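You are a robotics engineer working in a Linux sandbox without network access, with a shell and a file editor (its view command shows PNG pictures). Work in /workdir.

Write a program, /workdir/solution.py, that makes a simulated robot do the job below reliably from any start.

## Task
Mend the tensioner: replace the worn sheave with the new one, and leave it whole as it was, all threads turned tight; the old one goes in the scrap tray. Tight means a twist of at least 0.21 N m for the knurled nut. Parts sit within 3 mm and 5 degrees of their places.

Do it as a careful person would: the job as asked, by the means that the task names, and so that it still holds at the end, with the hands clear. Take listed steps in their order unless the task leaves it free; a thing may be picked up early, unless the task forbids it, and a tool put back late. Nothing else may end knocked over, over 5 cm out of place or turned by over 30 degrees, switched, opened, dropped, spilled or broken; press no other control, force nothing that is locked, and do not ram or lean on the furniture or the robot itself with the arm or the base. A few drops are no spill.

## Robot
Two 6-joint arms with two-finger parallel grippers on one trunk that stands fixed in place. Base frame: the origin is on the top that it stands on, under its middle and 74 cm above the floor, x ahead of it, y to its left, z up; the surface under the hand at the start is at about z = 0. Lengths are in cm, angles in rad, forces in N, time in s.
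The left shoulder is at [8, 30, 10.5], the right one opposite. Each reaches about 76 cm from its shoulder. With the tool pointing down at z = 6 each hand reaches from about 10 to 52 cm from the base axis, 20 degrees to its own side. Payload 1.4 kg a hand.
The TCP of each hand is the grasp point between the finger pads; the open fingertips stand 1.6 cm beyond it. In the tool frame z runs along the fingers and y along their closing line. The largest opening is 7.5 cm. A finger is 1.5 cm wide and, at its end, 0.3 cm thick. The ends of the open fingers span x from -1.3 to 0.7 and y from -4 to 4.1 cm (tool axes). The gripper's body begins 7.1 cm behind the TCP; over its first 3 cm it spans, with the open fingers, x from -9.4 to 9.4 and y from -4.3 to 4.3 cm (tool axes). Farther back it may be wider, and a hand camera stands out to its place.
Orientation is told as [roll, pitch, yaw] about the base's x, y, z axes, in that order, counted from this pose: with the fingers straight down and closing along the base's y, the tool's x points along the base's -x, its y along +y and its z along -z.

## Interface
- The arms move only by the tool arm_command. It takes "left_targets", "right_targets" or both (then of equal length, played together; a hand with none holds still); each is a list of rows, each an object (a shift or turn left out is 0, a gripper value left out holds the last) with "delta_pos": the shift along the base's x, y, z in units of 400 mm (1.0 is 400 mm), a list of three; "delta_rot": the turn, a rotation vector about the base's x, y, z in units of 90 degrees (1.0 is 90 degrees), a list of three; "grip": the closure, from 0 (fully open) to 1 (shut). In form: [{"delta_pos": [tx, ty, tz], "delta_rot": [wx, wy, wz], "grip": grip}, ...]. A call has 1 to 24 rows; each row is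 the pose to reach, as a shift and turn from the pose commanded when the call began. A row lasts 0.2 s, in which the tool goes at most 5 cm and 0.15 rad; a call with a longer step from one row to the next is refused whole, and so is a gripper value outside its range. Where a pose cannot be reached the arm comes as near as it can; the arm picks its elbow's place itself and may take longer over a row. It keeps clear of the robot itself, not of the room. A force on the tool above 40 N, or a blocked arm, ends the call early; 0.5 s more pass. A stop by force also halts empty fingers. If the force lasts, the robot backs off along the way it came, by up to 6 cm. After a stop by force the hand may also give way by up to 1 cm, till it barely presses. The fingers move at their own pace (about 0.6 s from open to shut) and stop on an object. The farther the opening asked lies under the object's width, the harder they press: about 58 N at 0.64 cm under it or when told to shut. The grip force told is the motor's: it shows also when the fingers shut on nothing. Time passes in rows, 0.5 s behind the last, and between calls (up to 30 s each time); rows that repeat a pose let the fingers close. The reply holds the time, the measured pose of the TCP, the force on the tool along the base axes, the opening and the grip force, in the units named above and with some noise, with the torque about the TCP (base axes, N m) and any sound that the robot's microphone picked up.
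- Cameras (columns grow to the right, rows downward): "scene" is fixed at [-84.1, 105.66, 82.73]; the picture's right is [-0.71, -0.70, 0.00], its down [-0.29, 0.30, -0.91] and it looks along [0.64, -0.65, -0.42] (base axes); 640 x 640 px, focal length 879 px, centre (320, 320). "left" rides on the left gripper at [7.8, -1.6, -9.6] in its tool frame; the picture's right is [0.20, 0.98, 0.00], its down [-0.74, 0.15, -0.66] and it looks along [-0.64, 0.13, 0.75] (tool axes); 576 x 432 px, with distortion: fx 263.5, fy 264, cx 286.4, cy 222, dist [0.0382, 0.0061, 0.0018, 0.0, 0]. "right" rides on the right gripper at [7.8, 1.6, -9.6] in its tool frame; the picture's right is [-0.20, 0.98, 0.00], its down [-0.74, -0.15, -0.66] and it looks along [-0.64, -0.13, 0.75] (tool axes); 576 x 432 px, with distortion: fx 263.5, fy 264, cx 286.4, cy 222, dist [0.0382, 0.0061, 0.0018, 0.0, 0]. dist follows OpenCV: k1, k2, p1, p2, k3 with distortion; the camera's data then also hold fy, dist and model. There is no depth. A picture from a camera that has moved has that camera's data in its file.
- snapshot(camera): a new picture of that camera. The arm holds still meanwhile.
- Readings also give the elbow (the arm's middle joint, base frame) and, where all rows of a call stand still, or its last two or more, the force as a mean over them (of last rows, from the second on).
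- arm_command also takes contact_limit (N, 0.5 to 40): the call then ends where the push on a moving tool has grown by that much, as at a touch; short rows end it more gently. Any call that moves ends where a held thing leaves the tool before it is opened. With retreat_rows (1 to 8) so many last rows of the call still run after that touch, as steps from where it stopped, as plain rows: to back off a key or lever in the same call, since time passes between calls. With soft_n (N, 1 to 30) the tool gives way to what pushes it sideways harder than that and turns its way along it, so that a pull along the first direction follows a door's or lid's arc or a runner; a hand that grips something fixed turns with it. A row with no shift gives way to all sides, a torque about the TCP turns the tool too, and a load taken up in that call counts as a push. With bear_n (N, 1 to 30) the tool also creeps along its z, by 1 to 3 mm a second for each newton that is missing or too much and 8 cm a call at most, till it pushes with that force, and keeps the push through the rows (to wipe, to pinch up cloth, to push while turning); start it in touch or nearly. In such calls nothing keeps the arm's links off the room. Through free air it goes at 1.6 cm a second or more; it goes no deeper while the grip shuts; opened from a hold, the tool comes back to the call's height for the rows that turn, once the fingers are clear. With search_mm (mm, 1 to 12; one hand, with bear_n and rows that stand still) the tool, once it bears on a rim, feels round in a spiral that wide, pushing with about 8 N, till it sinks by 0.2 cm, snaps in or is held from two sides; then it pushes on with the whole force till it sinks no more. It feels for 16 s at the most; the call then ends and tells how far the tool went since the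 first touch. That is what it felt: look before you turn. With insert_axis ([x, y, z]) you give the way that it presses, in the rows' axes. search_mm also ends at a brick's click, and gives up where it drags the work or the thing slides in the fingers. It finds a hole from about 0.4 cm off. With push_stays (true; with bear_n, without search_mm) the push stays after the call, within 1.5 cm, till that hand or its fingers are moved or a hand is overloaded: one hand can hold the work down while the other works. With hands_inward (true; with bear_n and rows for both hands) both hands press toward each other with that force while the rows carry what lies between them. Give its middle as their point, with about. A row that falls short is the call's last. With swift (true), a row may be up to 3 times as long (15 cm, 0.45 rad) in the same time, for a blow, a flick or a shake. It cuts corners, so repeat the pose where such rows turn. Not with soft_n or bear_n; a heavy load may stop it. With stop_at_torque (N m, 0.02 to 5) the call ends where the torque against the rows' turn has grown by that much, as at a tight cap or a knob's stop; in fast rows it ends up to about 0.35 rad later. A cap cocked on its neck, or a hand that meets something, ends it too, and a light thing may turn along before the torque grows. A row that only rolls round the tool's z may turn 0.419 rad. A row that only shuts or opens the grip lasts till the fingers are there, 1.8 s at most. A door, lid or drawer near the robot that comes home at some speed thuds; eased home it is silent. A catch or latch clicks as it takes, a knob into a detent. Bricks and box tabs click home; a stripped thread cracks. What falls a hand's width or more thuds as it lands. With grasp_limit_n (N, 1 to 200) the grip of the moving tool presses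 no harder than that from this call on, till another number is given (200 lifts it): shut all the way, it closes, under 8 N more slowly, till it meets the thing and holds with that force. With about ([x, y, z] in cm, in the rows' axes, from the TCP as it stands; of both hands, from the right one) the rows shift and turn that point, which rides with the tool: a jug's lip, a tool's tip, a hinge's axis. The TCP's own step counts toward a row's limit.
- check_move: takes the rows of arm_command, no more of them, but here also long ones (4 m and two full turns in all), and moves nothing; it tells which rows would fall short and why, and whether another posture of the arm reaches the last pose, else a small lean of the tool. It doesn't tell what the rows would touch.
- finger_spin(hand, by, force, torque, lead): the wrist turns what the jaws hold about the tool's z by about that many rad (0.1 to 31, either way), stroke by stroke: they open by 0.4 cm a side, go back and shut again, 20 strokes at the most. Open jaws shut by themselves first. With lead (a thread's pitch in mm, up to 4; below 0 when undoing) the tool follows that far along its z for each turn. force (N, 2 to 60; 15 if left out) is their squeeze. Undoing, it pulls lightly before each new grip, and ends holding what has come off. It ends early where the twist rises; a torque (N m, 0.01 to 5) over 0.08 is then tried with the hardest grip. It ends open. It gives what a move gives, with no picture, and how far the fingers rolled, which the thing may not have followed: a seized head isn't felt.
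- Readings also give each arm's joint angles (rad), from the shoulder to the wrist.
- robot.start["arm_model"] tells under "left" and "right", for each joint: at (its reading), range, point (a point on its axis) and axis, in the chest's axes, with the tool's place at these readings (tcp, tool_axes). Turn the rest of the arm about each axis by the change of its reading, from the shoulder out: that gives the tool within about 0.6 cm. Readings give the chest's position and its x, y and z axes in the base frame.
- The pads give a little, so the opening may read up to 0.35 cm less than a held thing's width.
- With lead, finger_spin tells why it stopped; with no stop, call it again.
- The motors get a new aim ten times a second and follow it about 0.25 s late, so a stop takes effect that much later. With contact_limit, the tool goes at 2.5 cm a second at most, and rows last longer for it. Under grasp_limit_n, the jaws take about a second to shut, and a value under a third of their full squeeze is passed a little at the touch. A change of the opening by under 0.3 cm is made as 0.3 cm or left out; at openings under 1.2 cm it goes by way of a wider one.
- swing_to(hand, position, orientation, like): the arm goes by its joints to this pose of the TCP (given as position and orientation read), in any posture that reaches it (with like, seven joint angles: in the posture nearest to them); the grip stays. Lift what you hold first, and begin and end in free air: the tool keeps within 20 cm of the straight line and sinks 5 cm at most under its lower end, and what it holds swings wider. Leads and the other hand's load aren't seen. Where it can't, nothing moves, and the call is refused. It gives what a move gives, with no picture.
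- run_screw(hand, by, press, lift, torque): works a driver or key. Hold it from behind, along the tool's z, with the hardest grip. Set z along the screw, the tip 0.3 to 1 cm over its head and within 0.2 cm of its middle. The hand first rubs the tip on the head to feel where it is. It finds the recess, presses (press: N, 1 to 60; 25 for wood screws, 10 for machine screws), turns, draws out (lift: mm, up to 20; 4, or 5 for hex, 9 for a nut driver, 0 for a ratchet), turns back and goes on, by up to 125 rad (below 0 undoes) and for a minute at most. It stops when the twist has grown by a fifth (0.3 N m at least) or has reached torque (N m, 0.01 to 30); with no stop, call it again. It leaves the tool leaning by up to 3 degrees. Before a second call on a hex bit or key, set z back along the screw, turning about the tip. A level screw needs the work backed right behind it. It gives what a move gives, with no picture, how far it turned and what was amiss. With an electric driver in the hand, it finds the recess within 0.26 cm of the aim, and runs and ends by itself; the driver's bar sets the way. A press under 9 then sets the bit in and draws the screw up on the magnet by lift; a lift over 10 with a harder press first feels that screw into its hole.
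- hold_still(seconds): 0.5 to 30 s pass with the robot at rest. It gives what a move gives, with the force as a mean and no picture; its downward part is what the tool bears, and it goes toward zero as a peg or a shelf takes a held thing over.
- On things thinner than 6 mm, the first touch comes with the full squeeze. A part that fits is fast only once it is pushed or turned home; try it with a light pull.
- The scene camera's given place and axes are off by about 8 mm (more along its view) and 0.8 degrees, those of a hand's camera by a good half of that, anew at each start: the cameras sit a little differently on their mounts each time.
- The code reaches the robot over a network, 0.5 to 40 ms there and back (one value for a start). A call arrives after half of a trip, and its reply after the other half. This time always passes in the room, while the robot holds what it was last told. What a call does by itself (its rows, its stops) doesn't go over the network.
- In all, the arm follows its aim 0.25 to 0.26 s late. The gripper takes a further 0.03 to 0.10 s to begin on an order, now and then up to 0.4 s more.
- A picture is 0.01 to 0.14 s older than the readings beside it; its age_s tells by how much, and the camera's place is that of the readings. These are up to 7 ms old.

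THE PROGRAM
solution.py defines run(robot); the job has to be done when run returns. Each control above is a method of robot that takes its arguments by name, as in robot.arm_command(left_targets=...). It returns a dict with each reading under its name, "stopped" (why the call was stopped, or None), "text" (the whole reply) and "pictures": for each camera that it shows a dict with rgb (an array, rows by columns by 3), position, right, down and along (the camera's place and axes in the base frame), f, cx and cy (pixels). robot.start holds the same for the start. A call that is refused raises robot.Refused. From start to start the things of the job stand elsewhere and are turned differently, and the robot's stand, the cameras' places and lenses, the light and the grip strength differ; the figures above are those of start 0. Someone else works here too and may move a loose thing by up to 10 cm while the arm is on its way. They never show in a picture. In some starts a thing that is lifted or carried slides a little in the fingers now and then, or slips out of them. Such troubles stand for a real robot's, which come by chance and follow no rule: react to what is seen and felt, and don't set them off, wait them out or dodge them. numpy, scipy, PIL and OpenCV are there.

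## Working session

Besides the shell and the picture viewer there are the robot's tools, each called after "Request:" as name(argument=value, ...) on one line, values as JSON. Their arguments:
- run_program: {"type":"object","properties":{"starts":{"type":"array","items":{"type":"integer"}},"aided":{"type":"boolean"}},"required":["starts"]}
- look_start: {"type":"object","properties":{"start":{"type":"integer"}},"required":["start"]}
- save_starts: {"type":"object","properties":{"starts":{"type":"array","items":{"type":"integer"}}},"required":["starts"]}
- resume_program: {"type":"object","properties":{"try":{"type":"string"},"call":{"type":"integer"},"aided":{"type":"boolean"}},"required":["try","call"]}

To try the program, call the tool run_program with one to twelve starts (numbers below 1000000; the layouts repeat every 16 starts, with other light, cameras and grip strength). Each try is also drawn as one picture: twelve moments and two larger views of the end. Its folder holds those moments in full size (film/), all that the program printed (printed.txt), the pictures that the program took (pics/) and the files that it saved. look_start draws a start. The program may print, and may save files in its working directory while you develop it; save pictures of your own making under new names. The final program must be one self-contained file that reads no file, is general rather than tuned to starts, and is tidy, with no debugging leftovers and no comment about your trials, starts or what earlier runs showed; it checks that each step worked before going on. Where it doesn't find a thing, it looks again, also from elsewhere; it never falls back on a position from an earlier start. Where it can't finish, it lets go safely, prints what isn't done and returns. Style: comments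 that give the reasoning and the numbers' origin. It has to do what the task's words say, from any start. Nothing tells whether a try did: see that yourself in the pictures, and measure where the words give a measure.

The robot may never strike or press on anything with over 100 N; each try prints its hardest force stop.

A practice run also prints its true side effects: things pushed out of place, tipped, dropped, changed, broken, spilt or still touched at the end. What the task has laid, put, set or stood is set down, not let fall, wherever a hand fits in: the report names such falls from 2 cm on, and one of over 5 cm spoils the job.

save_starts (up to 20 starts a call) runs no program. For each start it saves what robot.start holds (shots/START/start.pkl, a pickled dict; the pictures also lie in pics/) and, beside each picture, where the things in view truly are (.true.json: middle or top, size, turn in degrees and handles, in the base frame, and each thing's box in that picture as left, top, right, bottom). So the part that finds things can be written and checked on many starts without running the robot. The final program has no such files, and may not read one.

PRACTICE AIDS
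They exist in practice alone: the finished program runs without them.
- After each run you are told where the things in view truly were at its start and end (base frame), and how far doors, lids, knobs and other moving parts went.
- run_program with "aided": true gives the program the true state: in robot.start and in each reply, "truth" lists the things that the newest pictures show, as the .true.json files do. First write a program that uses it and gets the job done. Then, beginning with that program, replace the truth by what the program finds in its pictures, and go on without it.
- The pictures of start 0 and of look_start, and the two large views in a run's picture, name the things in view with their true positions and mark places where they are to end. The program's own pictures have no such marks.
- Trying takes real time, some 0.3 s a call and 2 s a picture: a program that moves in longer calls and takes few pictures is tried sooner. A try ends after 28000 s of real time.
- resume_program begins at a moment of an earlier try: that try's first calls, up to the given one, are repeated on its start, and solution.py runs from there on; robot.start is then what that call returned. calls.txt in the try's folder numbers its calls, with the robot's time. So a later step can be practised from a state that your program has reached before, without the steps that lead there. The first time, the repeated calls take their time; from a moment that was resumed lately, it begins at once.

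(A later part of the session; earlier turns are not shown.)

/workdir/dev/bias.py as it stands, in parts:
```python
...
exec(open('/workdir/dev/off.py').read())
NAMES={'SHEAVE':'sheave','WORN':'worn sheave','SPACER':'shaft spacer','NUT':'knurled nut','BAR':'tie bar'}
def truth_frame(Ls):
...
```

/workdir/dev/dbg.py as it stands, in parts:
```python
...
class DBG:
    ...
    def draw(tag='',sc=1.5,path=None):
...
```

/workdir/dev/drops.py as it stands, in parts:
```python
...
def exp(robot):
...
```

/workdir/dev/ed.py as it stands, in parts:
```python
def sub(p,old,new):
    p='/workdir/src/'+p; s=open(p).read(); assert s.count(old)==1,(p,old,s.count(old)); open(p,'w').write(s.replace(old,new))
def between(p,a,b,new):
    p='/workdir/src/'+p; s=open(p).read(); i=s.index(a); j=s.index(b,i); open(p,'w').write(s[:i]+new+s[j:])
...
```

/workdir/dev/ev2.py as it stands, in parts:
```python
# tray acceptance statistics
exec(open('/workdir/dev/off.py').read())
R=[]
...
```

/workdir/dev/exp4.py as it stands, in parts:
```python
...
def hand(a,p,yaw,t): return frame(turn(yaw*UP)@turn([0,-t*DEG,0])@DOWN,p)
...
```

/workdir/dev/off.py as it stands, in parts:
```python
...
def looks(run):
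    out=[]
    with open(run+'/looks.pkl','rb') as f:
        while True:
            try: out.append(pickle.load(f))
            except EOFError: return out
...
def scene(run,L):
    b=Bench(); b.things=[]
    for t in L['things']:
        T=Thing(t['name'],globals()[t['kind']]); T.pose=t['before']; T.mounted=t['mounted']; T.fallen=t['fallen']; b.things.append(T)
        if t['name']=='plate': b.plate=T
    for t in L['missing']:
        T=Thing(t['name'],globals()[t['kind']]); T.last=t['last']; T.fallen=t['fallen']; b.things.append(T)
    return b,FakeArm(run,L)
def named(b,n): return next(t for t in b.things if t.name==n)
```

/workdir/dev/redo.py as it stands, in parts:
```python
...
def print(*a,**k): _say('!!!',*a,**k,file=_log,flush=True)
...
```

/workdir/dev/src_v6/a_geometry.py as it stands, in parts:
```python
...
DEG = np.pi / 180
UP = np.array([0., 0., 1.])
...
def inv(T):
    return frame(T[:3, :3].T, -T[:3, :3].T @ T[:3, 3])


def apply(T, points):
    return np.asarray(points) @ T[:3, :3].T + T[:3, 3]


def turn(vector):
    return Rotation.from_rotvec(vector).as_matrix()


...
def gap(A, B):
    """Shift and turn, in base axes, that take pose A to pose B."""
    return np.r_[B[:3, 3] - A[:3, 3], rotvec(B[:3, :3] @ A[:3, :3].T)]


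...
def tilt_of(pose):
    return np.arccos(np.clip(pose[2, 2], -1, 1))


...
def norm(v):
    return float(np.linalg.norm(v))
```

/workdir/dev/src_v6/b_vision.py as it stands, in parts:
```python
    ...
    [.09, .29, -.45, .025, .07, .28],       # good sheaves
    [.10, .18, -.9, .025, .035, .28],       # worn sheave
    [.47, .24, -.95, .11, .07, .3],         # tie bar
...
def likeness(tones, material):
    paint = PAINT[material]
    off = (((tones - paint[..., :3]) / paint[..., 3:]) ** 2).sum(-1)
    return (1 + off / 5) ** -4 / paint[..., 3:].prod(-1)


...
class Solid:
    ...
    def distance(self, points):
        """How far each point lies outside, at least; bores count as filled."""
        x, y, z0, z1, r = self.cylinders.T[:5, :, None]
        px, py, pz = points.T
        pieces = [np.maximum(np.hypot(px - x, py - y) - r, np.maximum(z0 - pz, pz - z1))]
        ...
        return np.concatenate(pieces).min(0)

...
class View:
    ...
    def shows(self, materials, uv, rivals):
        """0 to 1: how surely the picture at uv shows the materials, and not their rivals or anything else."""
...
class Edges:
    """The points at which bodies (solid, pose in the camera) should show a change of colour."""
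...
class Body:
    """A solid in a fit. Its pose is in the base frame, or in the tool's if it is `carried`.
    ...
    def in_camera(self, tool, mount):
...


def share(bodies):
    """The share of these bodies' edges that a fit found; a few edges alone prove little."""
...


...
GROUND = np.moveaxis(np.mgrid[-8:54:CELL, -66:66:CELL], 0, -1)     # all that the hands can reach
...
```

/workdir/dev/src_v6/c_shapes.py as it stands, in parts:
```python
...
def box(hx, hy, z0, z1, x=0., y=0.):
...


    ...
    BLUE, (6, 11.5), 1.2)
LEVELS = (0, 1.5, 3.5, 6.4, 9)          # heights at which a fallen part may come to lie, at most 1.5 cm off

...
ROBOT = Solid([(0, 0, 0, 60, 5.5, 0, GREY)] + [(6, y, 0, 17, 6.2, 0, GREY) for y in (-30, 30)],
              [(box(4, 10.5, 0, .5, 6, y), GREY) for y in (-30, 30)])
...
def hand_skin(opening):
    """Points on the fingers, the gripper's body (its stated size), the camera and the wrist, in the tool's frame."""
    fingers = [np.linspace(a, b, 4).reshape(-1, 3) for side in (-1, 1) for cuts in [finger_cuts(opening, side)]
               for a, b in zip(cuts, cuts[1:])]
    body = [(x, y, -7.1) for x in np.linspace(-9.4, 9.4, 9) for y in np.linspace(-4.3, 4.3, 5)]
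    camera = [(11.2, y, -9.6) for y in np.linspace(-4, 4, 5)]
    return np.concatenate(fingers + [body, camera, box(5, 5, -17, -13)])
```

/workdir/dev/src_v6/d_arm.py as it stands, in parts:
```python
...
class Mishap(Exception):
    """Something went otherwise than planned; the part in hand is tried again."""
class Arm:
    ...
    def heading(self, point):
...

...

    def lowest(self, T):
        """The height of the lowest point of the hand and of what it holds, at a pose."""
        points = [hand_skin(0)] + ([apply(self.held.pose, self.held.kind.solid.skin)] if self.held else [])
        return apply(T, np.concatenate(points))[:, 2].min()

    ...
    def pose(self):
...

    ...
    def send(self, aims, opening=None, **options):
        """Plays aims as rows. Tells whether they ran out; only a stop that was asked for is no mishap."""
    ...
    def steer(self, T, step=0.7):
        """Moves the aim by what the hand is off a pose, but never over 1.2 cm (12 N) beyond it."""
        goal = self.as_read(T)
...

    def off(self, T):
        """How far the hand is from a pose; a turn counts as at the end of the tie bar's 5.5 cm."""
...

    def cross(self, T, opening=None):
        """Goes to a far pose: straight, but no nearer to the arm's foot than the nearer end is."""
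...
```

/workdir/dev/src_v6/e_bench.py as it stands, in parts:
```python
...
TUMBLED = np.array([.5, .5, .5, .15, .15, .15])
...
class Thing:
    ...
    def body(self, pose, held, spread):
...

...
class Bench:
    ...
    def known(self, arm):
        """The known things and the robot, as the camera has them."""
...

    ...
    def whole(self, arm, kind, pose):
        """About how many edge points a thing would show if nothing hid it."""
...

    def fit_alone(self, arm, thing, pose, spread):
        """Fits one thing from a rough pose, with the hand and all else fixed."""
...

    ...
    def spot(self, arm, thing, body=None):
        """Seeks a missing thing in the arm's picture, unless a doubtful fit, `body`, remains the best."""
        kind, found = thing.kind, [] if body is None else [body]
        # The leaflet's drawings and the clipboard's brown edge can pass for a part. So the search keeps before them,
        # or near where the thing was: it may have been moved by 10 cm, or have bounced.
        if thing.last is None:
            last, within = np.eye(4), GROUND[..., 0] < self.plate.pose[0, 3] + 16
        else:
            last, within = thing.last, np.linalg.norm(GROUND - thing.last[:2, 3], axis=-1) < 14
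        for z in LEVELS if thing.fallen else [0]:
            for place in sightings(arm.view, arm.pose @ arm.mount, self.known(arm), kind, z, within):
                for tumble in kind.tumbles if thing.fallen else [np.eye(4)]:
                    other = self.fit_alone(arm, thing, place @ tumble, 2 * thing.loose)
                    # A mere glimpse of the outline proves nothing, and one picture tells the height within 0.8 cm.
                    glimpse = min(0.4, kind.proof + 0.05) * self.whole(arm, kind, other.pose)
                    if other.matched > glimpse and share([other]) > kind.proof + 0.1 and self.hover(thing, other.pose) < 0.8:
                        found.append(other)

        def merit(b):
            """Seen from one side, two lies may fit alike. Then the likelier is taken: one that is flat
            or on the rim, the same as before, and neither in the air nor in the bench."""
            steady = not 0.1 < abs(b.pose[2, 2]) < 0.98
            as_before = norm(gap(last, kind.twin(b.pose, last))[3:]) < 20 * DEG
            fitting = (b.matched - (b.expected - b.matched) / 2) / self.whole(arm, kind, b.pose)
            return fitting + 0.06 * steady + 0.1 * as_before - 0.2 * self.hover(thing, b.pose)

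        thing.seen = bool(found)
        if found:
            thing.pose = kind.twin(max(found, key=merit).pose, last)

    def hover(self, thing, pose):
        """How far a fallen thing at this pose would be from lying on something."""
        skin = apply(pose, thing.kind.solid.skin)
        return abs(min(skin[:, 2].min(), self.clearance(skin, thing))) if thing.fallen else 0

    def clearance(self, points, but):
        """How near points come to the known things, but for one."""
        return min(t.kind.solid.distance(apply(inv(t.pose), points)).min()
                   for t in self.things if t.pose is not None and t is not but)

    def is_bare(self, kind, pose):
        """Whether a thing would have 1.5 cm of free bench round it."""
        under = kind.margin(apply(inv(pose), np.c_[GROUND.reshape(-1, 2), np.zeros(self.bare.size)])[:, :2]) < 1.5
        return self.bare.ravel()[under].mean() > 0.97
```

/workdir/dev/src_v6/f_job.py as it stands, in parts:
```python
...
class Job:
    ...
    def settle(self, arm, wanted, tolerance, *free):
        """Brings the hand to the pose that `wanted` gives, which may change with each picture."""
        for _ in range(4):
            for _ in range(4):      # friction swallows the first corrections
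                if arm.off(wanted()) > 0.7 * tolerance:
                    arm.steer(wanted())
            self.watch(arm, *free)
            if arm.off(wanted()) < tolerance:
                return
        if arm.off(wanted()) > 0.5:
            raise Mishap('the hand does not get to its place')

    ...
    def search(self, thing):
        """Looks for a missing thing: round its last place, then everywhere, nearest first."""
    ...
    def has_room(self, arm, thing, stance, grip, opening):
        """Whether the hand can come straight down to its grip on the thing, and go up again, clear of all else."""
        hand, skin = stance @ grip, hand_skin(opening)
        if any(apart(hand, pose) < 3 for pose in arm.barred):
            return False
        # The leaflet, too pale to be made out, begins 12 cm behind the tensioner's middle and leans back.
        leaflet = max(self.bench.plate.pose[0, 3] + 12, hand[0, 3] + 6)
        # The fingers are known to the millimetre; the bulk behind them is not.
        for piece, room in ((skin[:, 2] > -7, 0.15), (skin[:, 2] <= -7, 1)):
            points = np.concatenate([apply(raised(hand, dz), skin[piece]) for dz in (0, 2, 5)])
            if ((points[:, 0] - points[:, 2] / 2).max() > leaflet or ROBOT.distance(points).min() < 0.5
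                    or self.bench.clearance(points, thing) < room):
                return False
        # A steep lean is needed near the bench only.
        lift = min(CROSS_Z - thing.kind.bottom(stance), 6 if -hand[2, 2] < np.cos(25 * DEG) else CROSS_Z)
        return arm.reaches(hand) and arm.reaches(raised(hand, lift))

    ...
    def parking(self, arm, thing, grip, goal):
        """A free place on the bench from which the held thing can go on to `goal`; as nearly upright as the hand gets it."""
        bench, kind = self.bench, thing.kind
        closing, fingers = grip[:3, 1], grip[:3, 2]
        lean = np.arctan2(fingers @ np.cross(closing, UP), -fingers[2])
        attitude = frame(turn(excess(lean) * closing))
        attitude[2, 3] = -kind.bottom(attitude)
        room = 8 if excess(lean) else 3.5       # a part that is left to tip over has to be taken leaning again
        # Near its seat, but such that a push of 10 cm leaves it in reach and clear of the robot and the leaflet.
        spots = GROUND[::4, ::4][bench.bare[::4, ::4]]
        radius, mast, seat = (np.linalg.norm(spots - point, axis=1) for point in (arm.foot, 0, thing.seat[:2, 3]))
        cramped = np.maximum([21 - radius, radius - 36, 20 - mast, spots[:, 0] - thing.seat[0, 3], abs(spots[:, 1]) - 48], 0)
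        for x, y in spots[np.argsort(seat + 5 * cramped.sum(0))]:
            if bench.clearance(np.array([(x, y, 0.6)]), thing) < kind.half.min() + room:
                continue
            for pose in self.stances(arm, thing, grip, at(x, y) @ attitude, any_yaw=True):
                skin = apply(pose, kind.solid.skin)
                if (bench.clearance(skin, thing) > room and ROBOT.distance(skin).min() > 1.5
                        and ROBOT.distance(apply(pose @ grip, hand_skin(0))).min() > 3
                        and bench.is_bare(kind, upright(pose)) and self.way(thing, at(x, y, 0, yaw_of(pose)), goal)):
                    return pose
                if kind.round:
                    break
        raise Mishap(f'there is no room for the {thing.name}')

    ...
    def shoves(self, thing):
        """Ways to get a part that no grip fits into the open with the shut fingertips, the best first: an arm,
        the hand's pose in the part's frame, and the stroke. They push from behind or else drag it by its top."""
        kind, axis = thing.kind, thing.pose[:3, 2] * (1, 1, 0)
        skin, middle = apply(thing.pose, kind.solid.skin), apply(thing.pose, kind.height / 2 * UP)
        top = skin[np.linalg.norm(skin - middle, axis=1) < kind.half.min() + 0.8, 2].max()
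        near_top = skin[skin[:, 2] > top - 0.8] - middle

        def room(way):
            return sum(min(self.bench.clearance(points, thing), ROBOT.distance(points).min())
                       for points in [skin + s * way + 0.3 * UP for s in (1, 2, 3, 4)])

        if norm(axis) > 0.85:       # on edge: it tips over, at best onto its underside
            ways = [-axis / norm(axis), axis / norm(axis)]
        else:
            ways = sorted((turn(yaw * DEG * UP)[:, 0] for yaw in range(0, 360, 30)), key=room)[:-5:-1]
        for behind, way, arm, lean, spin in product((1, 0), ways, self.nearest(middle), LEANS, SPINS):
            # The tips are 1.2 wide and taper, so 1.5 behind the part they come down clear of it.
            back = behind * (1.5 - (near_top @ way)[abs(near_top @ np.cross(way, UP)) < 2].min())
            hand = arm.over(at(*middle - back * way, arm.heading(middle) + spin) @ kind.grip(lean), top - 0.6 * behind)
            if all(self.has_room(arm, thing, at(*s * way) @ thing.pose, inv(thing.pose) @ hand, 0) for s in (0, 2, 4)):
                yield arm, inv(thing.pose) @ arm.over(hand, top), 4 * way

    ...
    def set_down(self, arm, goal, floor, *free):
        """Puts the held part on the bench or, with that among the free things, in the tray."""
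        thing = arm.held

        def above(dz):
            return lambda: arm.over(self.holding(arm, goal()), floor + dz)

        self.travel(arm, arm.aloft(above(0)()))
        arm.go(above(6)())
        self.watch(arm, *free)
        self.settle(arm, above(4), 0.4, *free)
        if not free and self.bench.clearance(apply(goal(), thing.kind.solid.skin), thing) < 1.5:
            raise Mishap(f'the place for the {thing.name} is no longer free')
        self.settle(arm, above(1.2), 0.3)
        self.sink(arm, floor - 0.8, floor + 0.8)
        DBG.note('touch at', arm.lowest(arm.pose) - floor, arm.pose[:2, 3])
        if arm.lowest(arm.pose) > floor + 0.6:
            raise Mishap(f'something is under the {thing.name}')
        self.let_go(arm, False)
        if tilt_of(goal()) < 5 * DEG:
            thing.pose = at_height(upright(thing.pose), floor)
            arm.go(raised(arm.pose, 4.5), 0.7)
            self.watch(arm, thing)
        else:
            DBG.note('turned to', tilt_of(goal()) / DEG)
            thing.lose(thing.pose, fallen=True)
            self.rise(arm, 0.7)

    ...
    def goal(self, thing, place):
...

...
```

```bash
cd /workdir && cat dev/ed.py && python - <<'EOT'
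exec(open('/workdir/dev/ed.py').read())
# --- wrist
sub(C,"box(5, 5, -17, -13)])","box(3.5, 3.5, -17, -12, x=-4.4)])")
sub(C,"""LEVELS = (""","""LEAFLET = 12        # it is too pale to be made out, but stands at least this far behind the tensioner's middle
LEVELS = (""")
sub(D,'''    def lowest(self, T):
''','''    def wrist(self, T):
        """The middle of the wrist's motor at a pose: by the arm's model 3.9 cm off the hand's axis, away from the foot."""
        hub = apply(T, (-4.4, 0, -16.6))
        outward = np.cross(T[:3, 2], turn(self.heading(hub) * UP)[:, 1])
        return hub + 3.9 * outward / norm(outward)

    def lowest(self, T):
''')
between(F,"        # The leaflet, too pale to be made out, begins","        # A steep lean is needed near the bench only.",
'''        leaflet = max(self.bench.plate.pose[0, 3] + LEAFLET, hand[0, 3] + 6)        # its foot; it leans back
        fingers, bulk = apply(hand, skin[skin[:, 2] > -7]), apply(hand, skin[skin[:, 2] <= -7])
        # The fingers are known to the millimetre; the bulk behind them and the motor, a block 9.4 across, are not.
        for piece, radius, room in ((fingers, 0, 0.15), (bulk, 0, 1), ([arm.wrist(hand)], 4.7, 1)):
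            points = np.concatenate([piece + dz * UP for dz in (0, 2, 5)])
            if ((points[:, 0] - points[:, 2] / 2).max() + radius > leaflet or ROBOT.distance(points).min() < radius + 0.5
                    or self.bench.clearance(points, thing).min() < radius + room):
                return False
''')
# --- per-point clearance
between(E,"    def hover(self, thing, pose):","    def is_bare(self, kind, pose):",
'''    def hover(self, thing, pose):
        """How far a fallen thing at this pose would be from lying on something; a round one needs that under its middle."""
        if not thing.fallen:
            return 0
        skin = apply(pose, thing.kind.solid.skin)
        low = skin[:, 2].min()
        unborne = min(low, *self.clearance(np.array([[*skin[:, :2].mean(0), low]]), thing)) * thing.kind.round
        return max(abs(min(low, *self.clearance(skin, thing))), unborne)

    def clearance(self, points, but):
        """How near each point is to the known things, but for one."""
        return np.min([t.kind.solid.distance(apply(inv(t.pose), points))
                       for t in self.things if t.pose is not None and t is not but], 0)

''')
between(E,"        # The leaflet's drawings and the clipboard's brown edge can pass","        for z in LEVELS if thing.fallen else [0]:",
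'''        # The leaflet's drawings and the clipboard's brown edge can pass for a part, above all for one that may lie
        # any way up. So the search keeps before them, or where a thing that stood there may have been moved to.
        last = np.eye(4) if thing.last is None else thing.last
        within = GROUND[..., 0] - kind.radius < self.plate.pose[0, 3] + LEAFLET
        if not thing.fallen:
            within |= np.linalg.norm(GROUND - last[:2, 3], axis=-1) < 12
''')
sub(F,"if bench.clearance(np.array([(x, y, 0.6)]), thing) < kind.half.min() + room:","if bench.clearance(np.array([(x, y, 0.6)]), thing)[0] < kind.half.min() + room:")
sub(F,"if (bench.clearance(skin, thing) > room and","if (bench.clearance(skin, thing).min() > room and")
sub(F,"self.bench.clearance(apply(goal(), thing.kind.solid.skin), thing) < 1.5","self.bench.clearance(apply(goal(), thing.kind.solid.skin), thing).min() < 1.5")
between(F,"        def room(way):","        if norm(axis) > 0.85:",
'''        def crowding(way):
            points = np.concatenate([skin + s * way + 0.3 * UP for s in (1, 2, 3, 4)])
            return np.exp(-np.minimum(self.bench.clearance(points, thing), ROBOT.distance(points))).sum()

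''')
sub(F,"key=room)[:-5:-1]","key=crowding)[:4]")
# --- blocked hand
sub(F,'''                    arm.steer(wanted())
''','''                    arm.steer(wanted())
                if norm(gap(arm.read, arm.aim)[:3]) > 1.5:      # in free air it lags by under half of that
                    arm.send([arm.read])
                    raise Mishap('something blocks the hand')
''')
EOT
grep -n "clearance" src/*.py; python - <<'EOT'
import re,glob,numpy as np
# lags of ordinary moves that end in free air (followed by a look, fingers' force small)
L=[]
for f in glob.glob('/workdir/runs/040_*/log.txt'):
    for l in open(f):
        m=re.search(r'lag \[([^\]]*)\].* F \[([^\]]*)\]',l)
        if m: L.append((np.linalg.norm(np.array(m.group(1).split(),float)),f[-22:-8],l[:150].strip()))
L.sort(reverse=True); print(len(L)); print(*L[:6],sep='\n'); print(np.percentile([x[0] for x in L],[50,90,99]))
EOT
```

```text
def sub(p,old,new):
    p='/workdir/src/'+p; s=open(p).read(); assert s.count(old)==1,(p,old,s.count(old)); open(p,'w').write(s.replace(old,new))
def between(p,a,b,new):
    p='/workdir/src/'+p; s=open(p).read(); i=s.index(a); j=s.index(b,i); open(p,'w').write(s[:i]+new+s[j:])
A,B,C,D,E,F='a_geometry.py b_vision.py c_shapes.py d_arm.py e_bench.py f_job.py'.split()
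src/e_bench.py:209:        unborne = min(low, *self.clearance(np.array([[*skin[:, :2].mean(0), low]]), thing)) * thing.kind.round
src/e_bench.py:210:        return max(abs(min(low, *self.clearance(skin, thing))), unborne)
src/e_bench.py:212:    def clearance(self, points, but):
src/f_job.py:155:                    or self.bench.clearance(points, thing).min() < radius + room):
src/f_job.py:209:            if bench.clearance(np.array([(x, y, 0.6)]), thing)[0] < kind.half.min() + room:
src/f_job.py:213:                if (bench.clearance(skin, thing).min() > room and ROBOT.distance(skin).min() > 1.5
src/f_job.py:262:            return np.exp(-np.minimum(self.bench.clearance(points, thing), ROBOT.distance(points))).sum()
src/f_job.py:318:        if not free and self.bench.clearance(apply(goal(), thing.kind.solid.skin), thing).min() < 1.5:
3842
(np.float64(13.650175823043453), '/040_start1606', '[305] t=423.7 r pos [ 29.03 -24.54  15.26] spin 1 lag [ 4.52 12.88  0.05] [ 0.1 -0.5 37. ] F [2.9 1.2 0.7] w 0.0 42.8  stopped in row 4 (right hand')
(np.float64(1.1873499905251188), '040_start30085', '[114] t=178.0 r pos [31.14 -1.94 12.11] spin 80 lag [-0.03 -0.2  -1.17] [-1.5  0.4 -0.5] F [ -9.4 -11.3 -13.2] w 2.89 58.0')
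(np.float64(1.162669342504566), '040_start30085', '[107] t=165.9 r pos [31.16 -1.91 12.07] spin 80 lag [-0.02 -0.17 -1.15] [-1.3  0.7 -0.5] F [-2.5 -3.1 -6. ] w 2.69 57.7')
(np.float64(1.0787492757819122), '/040_start3210', '[103] t=166.3 r pos [30.68 -6.53 12.08] spin 93 lag [-0.01 -0.2  -1.06] [-1.2  0.5 -0.3] F [-4.1 -3.1 -5.1] w 2.7 56.2')
(np.float64(1.0399038417084534), '/040_start3210', '[95] t=150.7 r pos [30.55 -6.36 12.04] spin 92 lag [-0.14 -0.03 -1.03] [-1.   0.7 -0.2] F [ -8.7 -10.1 -10.2] w 2.7 56.3')
(np.float64(1.0145442326483356), '/040_start2409', '[194] t=298.8 l pos [30.77  5.76 12.06] spin 92 lag [-0.17 -0.02 -1.  ] [ 0.1  1.1 -0.6] F [-3.2  2.9 -7.1] w 2.69 51.4')
[0.20976177 0.36124784 0.60191229]
```

```bash
cd /workdir && python - <<'EOT'
exec(open('/workdir/dev/ed.py').read())
between(E,"        unborne = min(low,","\n    def clearance(",
'''        unborne = min(low, self.clearance(np.array([[*skin[:, :2].mean(0), low]]), thing)[0]) * thing.kind.round
        return max(abs(min(low, self.clearance(skin, thing).min())), unborne)
''')
EOT
cat > dev/respot.py <<'EOT'
# offline: spot every missing fallen thing again and compare with the truth
import sys
src=open('/workdir/dev/off.py').read()
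if sys.argv[1]=='old': src=src.replace("'src/","'dev/src_v6/")
exec(src)
import collections
N={'NUT':'knurled nut','SPACER':'shaft spacer','BAR':'tie bar','SHEAVE':'sheave','WORN':'worn sheave'}
tot=collections.Counter()
for run in sorted(glob.glob('/workdir/runs/041_*')+glob.glob('/workdir/runs/036_*')):
    seen={}; k=collections.Counter()
    for L in looks(run):
        for m in L['missing']:
            if not m['fallen'] or m['kind'] not in N: continue
            k[m['name']]+=1
            if k[m['name']]>14: continue
            b,arm=scene(run,L); DBG.bench=b
            if any(t['held'] for t in L['things']): continue
            t=named(b,m['name']); b.spot(arm,t)
            if t.pose is None: tot['none']+=1; continue
            mid=apply(t.pose,t.kind.height/2*UP)
            d=min([norm(mid-np.array(x['centre'])) for x in L['truth'] if x['name']==N[m['kind']] and 'centre' in x] or [99])
            tot['right' if d<2 else 'ghost']+=1
            print(os.path.basename(run),L['n'],m['name'],mid.round(1),round(d,1),'GHOST'*(d>=2),flush=True)
print(tot)
EOT
(timeout 560 python dev/respot.py old > /tmp/old.txt 2>&1 &) ; timeout 560 python dev/respot.py new > /tmp/new.txt 2>&1; sleep 5; tail -1 /tmp/old.txt /tmp/new.txt 2>/dev/null; wc -l /tmp/old.txt /tmp/new.txt; tail -n1 /tmp/old.txt; tail -n1 /tmp/new.txt; echo old; grep GHOST /tmp/old.txt; echo new; grep GHOST /tmp/new.txt
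```

```text
  39 /tmp/old.txt
  40 /tmp/new.txt
  79 total
041_start40006 76 right upper spacer [ 33.7 -25.8   0.6] 1.3 
036_start40012 174 right nut [ 12.1 -16.4   1.6] 1.5 
old
036_start40000 89 new sheave [23.6 23.8  2.1] 99 GHOST
036_start40005 128 right upper spacer [19.9  2.   0.8] 2.1 GHOST
036_start40006 159 right nut [ 34.9 -18.6   3.9] 16.1 GHOST
036_start40010 102 right upper spacer [ 28.1 -18.    3.3] 3.5 GHOST
036_start40010 112 right upper spacer [ 52.9 -40.4   0.6] 32.8 GHOST
036_start40012 165 right nut [ 33.2 -15.3  11.8] 11.2 GHOST
036_start40012 171 right nut [ 48.  -10.4   1.5] 20.5 GHOST
036_start40012 177 right nut [ 33.3 -15.2  11.8] 11.2 GHOST
new
036_start40000 89 new sheave [23.6 23.8  2.1] 99 GHOST
036_start40005 128 right upper spacer [19.9  2.   0.8] 2.1 GHOST
036_start40006 53 left nut [16.4 14.4  0.5] 22.0 GHOST
036_start40012 165 right nut [ 33.3 -15.5  11.7] 11.5 GHOST
```

```bash
cd /workdir && sleep 400; pgrep -f respot; wc -l /tmp/old.txt /tmp/new.txt; diff <(cut -d'[' -f1 /tmp/old.txt) <(cut -d'[' -f1 /tmp/new.txt); cat > /tmp/g.py <<'EOT'
exec(open('/workdir/dev/off.py').read())
ims=[]
for run,n,name in (('036_start40012',165,'right nut'),('036_start40006',53,'left nut')):
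    run='/workdir/runs/'+run; L=next(L for L in looks(run) if L['n']==n)
    b,arm=scene(run,L); DBG.bench=b; t=named(b,name); b.spot(arm,t); P=t.pose
    skin=apply(P,t.kind.solid.skin); low=skin[:,2].min()
    t.pose=None; body=b.fit_alone(arm,t,P,TUMBLED); DBG.draw(sc=1,path='/tmp/a.png'); ims.append(cv2.imread('/tmp/a.png'))
    print(P[:3,3],'tilt',tilt_of(P)/DEG,'low',low,'hover',b.hover(t,P),body.matched,body.expected,b.whole(arm,t.kind,P),b.plate.pose[:3,3],[(x['name'],x['centre']) for x in L['truth'] if 'nut' in x['name']], [(x.name,x.pose[:3,3]) for x in b.things if 'nut' in x.name and x.pose is not None])
cv2.imwrite('/workdir/pics/m.png',np.hstack(ims))
EOT
python /tmp/g.py
```

```text
  39 /tmp/old.txt
  40 /tmp/new.txt
  79 total
5a6,9
> 036_start40001 39 right nut 
> 036_start40001 41 right nut 
> 036_start40001 42 right nut 
> 036_start40001 43 right nut 
19d22
< 036_start40006 159 right nut 
22a26,29
> 036_start40010 31 right nut 
> 036_start40010 32 right nut 
> 036_start40010 33 right nut 
> 036_start40010 35 right nut 
26d32
< 036_start40010 112 right upper spacer 
33,39c39,40
< 036_start40012 177 right nut 
< 036_start40012 178 right nut 
< 041_start40000 59 tie bar 
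< 041_start40000 92 new sheave 
< 041_start40000 128 tie bar 
< 041_start40006 54 left nut 
< 041_start40006 76 right upper spacer 
---
> 036_start40012 173 right nut 
> 036_start40012 174 right nut 
[ 32.79 -16.01  11.81] tilt 98.5502926722666 low 10.165455088433164 hover 0.7834145888146706 23 36 23.626312572606537 [ 30.91 -10.81   0.  ] [('knurled nut', [30.5, -4.5, 10.2]), ('knurled nut', [11.4, -15.1, 1.4])] [('left nut', array([30.69, -5.31,  9.46]))]
[16.36 14.13 -0.08] tilt 25.677082233814186 low -0.42848812306747175 hover 0.5820486461384464 0 0 15.42784905094593 [ 30.56 -10.79   0.  ] [('knurled nut', [27.0, -3.7, 7.2]), ('knurled nut', [17.9, -10.4, 0.7])] [('right nut', array([ 17.98, -12.11,  -0.  ]))]
```

View /workdir/pics/m.png

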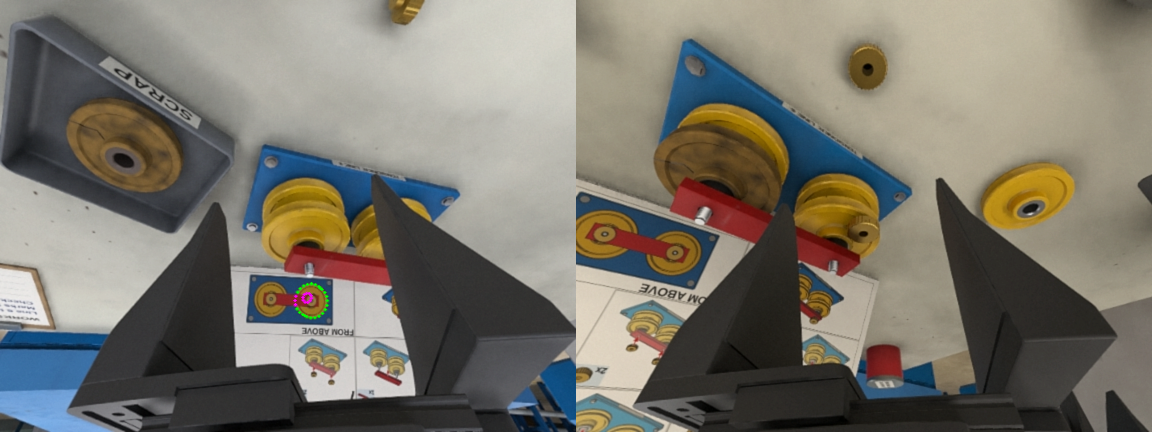

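```bash
cd /workdir && python - <<'EOT'
exec(open('/workdir/dev/ed.py').read())
sub(E,'''    def hover(self, thing, pose):''','''    def likeness(self, arm, body):
        """The share of a body's outline that has the due colours on both sides."""
        edges = Edges(arm.view, [body.in_camera(arm.pose, arm.mount)] + self.known(arm), [0])
        inside = arm.view.shows(edges.inner, edges.uv - 3 * edges.normal, edges.outer)
        outside = arm.view.shows(edges.outer, edges.uv + 3 * edges.normal, edges.inner)
        return (inside * outside).sum() / (len(edges.uv) + 5)

    def hover(self, thing, pose):''')
EOT
cat > /tmp/h.py <<'EOT'
exec(open('/workdir/dev/off.py').read())
import collections
N={'NUT':'knurled nut','SPACER':'shaft spacer','BAR':'tie bar','SHEAVE':'sheave','WORN':'worn sheave','TRAY':'scrap tray'}
# every loose thing as it was fitted in a look: colour agreement, against the truth
res=collections.defaultdict(list)
rng=np.random.default_rng(0)
for run in sorted(glob.glob('/workdir/runs/041_*')+glob.glob('/workdir/runs/036_*')):
    for L in looks(run):
        if not L['truth'] or any(t['held'] for t in L['things']): continue
        c=[d for d in L['things'] if not d['mounted'] and d['kind'] in N and d['matched']>12 and d['matched']>(0.35 if d['kind']=='TRAY' else .55)*(d['expected']+5) and (d['fallen'] or rng.random()<.1)]
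        if not c: continue
        b,arm=scene(run,L); DBG.bench=b
        for d in c:
            t=named(b,d['name']); keep=t.pose; t.pose=None
            v=b.likeness(arm,Body(t.kind.solid,d['pose'])); t.pose=keep
            mid=apply(d['pose'],t.kind.height/2*UP)
            e=min([norm(mid-np.array(x['centre'])) for x in L['truth'] if x['name']==N[d['kind']] and 'centre' in x] or [99])
            res[d['kind'],'right' if e<3 else 'ghost' if e<99 else 'unlisted', 'high' if mid[2]>3 else 'low'].append((round(v,2),os.path.basename(run)[:3]+run[-3:],L['n']))
for k in sorted(res):
    v=sorted(res[k]); print(k,len(v),np.percentile([x[0] for x in v],[0,5,25,50,100]),[(float(a),b,c) for a,b,c in (v[:3] if k[1]=='right' else v[-3:])])
EOT
timeout 570 python /tmp/h.py
```

```text
('BAR', 'right', 'high') 4 [0.53 0.54 0.57 0.64 0.82] [(0.5299999713897705, '041000', 130), (0.5899999737739563, '041000', 132), (0.699999988079071, '041000', 131)]
('BAR', 'right', 'low') 86 [0.38 0.54 0.74 0.81 0.89] [(0.3799999952316284, '041014', 95), (0.44999998807907104, '036005', 96), (0.5, '036000', 129)]
('NUT', 'ghost', 'high') 9 [0.   0.   0.   0.   0.03] [(0.0, '041012', 234), (0.0, '041012', 238), (0.029999999329447746, '041012', 214)]
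('NUT', 'right', 'high') 6 [0.42 0.42 0.44 0.47 0.52] [(0.41999998688697815, '041006', 57), (0.4300000071525574, '036006', 60), (0.44999998807907104, '036006', 54)]
('NUT', 'right', 'low') 340 [0.52 0.68 0.77 0.81 0.9 ] [(0.5199999809265137, '041009', 140), (0.5299999713897705, '036009', 160), (0.5600000023841858, '036009', 164)]
('SHEAVE', 'right', 'low') 85 [0.73 0.75 0.83 0.89 0.96] [(0.7300000190734863, '041009', 73), (0.7400000095367432, '036009', 24), (0.7400000095367432, '041009', 21)]
('SPACER', 'ghost', 'low') 5 [0.23 0.25 0.33 0.35 0.81] [(0.3499999940395355, '036010', 110), (0.5400000214576721, '036010', 236), (0.8100000023841858, '036006', 114)]
('SPACER', 'right', 'high') 5 [0.65 0.67 0.73 0.77 0.82] [(0.6499999761581421, '041009', 69), (0.7300000190734863, '041009', 73), (0.7699999809265137, '041009', 72)]
('SPACER', 'right', 'low') 52 [0.45 0.55 0.69 0.73 0.84] [(0.44999998807907104, '036005', 83), (0.49000000953674316, '036005', 82), (0.5400000214576721, '041018', 148)]
('TRAY', 'ghost', 'low') 1 [0.54 0.54 0.54 0.54 0.54] [(0.5400000214576721, '036005', 206)]
('TRAY', 'right', 'low') 96 [0.31 0.54 0.64 0.72 0.91] [(0.3100000023841858, '036011', 35), (0.38999998569488525, '041013', 126), (0.4699999988079071, '041013', 90)]
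('WORN', 'ghost', 'low') 1 [0.92 0.92 0.92 0.92 0.92] [(0.9200000166893005, '036005', 103)]
('WORN', 'right', 'low') 44 [0.63 0.64 0.76 0.8  0.92] [(0.6299999952316284, '041000', 179), (0.6299999952316284, '041000', 319), (0.6399999856948853, '041000', 277)]
```

```bash
cd /workdir && python - <<'EOT'
exec(open('/workdir/dev/ed.py').read())
between(E,"    def likeness(self, arm, body):","    def clearance(",
'''    def stands_out(self, arm, body):
        """Whether a body's outline has the due colours on both sides. For a real part over 0.3 of it has;
        for a drawing on the leaflet, which has other drawn parts round it, next to none."""
        edges = Edges(arm.view, [body.in_camera(arm.pose, arm.mount)] + self.known(arm), [0])
        inside = arm.view.shows(edges.inner, edges.uv - 3 * edges.normal, edges.outer)
        outside = arm.view.shows(edges.outer, edges.uv + 3 * edges.normal, edges.inner)
        return inside @ outside > 0.25 * (len(edges.uv) + 5)

    def hover(self, thing, pose):
        """How far a fallen thing at this pose would be from lying on something."""
        skin = apply(pose, thing.kind.solid.skin)
        return abs(min(skin[:, 2].min(), self.clearance(skin, thing).min())) if thing.fallen else 0

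''')
sub(E,'''                    if other.matched > glimpse and share([other]) > kind.proof + 0.1 and self.hover(thing, other.pose) < 0.8:
''','''                    if (other.matched > glimpse and share([other]) > kind.proof + 0.1
                            and self.hover(thing, other.pose) < 0.8 and self.stands_out(arm, other)):
''')
EOT
sed -n '/def spot(self/,/def stands_out/p' src/e_bench.py; cp -r src dev/src_v7; sh dev/mkx.sh dev/drops.py
```

```text
    def spot(self, arm, thing, body=None):
        """Seeks a missing thing in the arm's picture, unless a doubtful fit, `body`, remains the best."""
        kind, found = thing.kind, [] if body is None else [body]
        # The leaflet's drawings and the clipboard's brown edge can pass for a part, above all for one that may lie
        # any way up. So the search keeps before them, or where a thing that stood there may have been moved to.
        last = np.eye(4) if thing.last is None else thing.last
        within = GROUND[..., 0] - kind.radius < self.plate.pose[0, 3] + LEAFLET
        if not thing.fallen:
            within |= np.linalg.norm(GROUND - last[:2, 3], axis=-1) < 12
        for z in LEVELS if thing.fallen else [0]:
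            for place in sightings(arm.view, arm.pose @ arm.mount, self.known(arm), kind, z, within):
                for tumble in kind.tumbles if thing.fallen else [np.eye(4)]:
                    other = self.fit_alone(arm, thing, place @ tumble, 2 * thing.loose)
                    # A mere glimpse of the outline proves nothing, and one picture tells the height within 0.8 cm.
                    glimpse = min(0.4, kind.proof + 0.05) * self.whole(arm, kind, other.pose)
                    if (other.matched > glimpse and share([other]) > kind.proof + 0.1
                            and self.hover(thing, other.pose) < 0.8 and self.stands_out(arm, other)):
                        found.append(other)

        def merit(b):
            """Seen from one side, two lies may fit alike. Then the likelier is taken: one that is flat
            or on the rim, the same as before, and neither in the air nor in the bench."""
            steady = not 0.1 < abs(b.pose[2, 2]) < 0.98
            as_before = norm(gap(last, kind.twin(b.pose, last))[3:]) < 20 * DEG
            fitting = (b.matched - (b.expected - b.matched) / 2) / self.whole(arm, kind, b.pose)
            return fitting + 0.06 * steady + 0.1 * as_before - 0.2 * self.hover(thing, b.pose)

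        thing.seen = bool(found)
        if found:
            thing.pose = kind.twin(max(found, key=merit).pose, last)

    def stands_out(self, arm, body):
```

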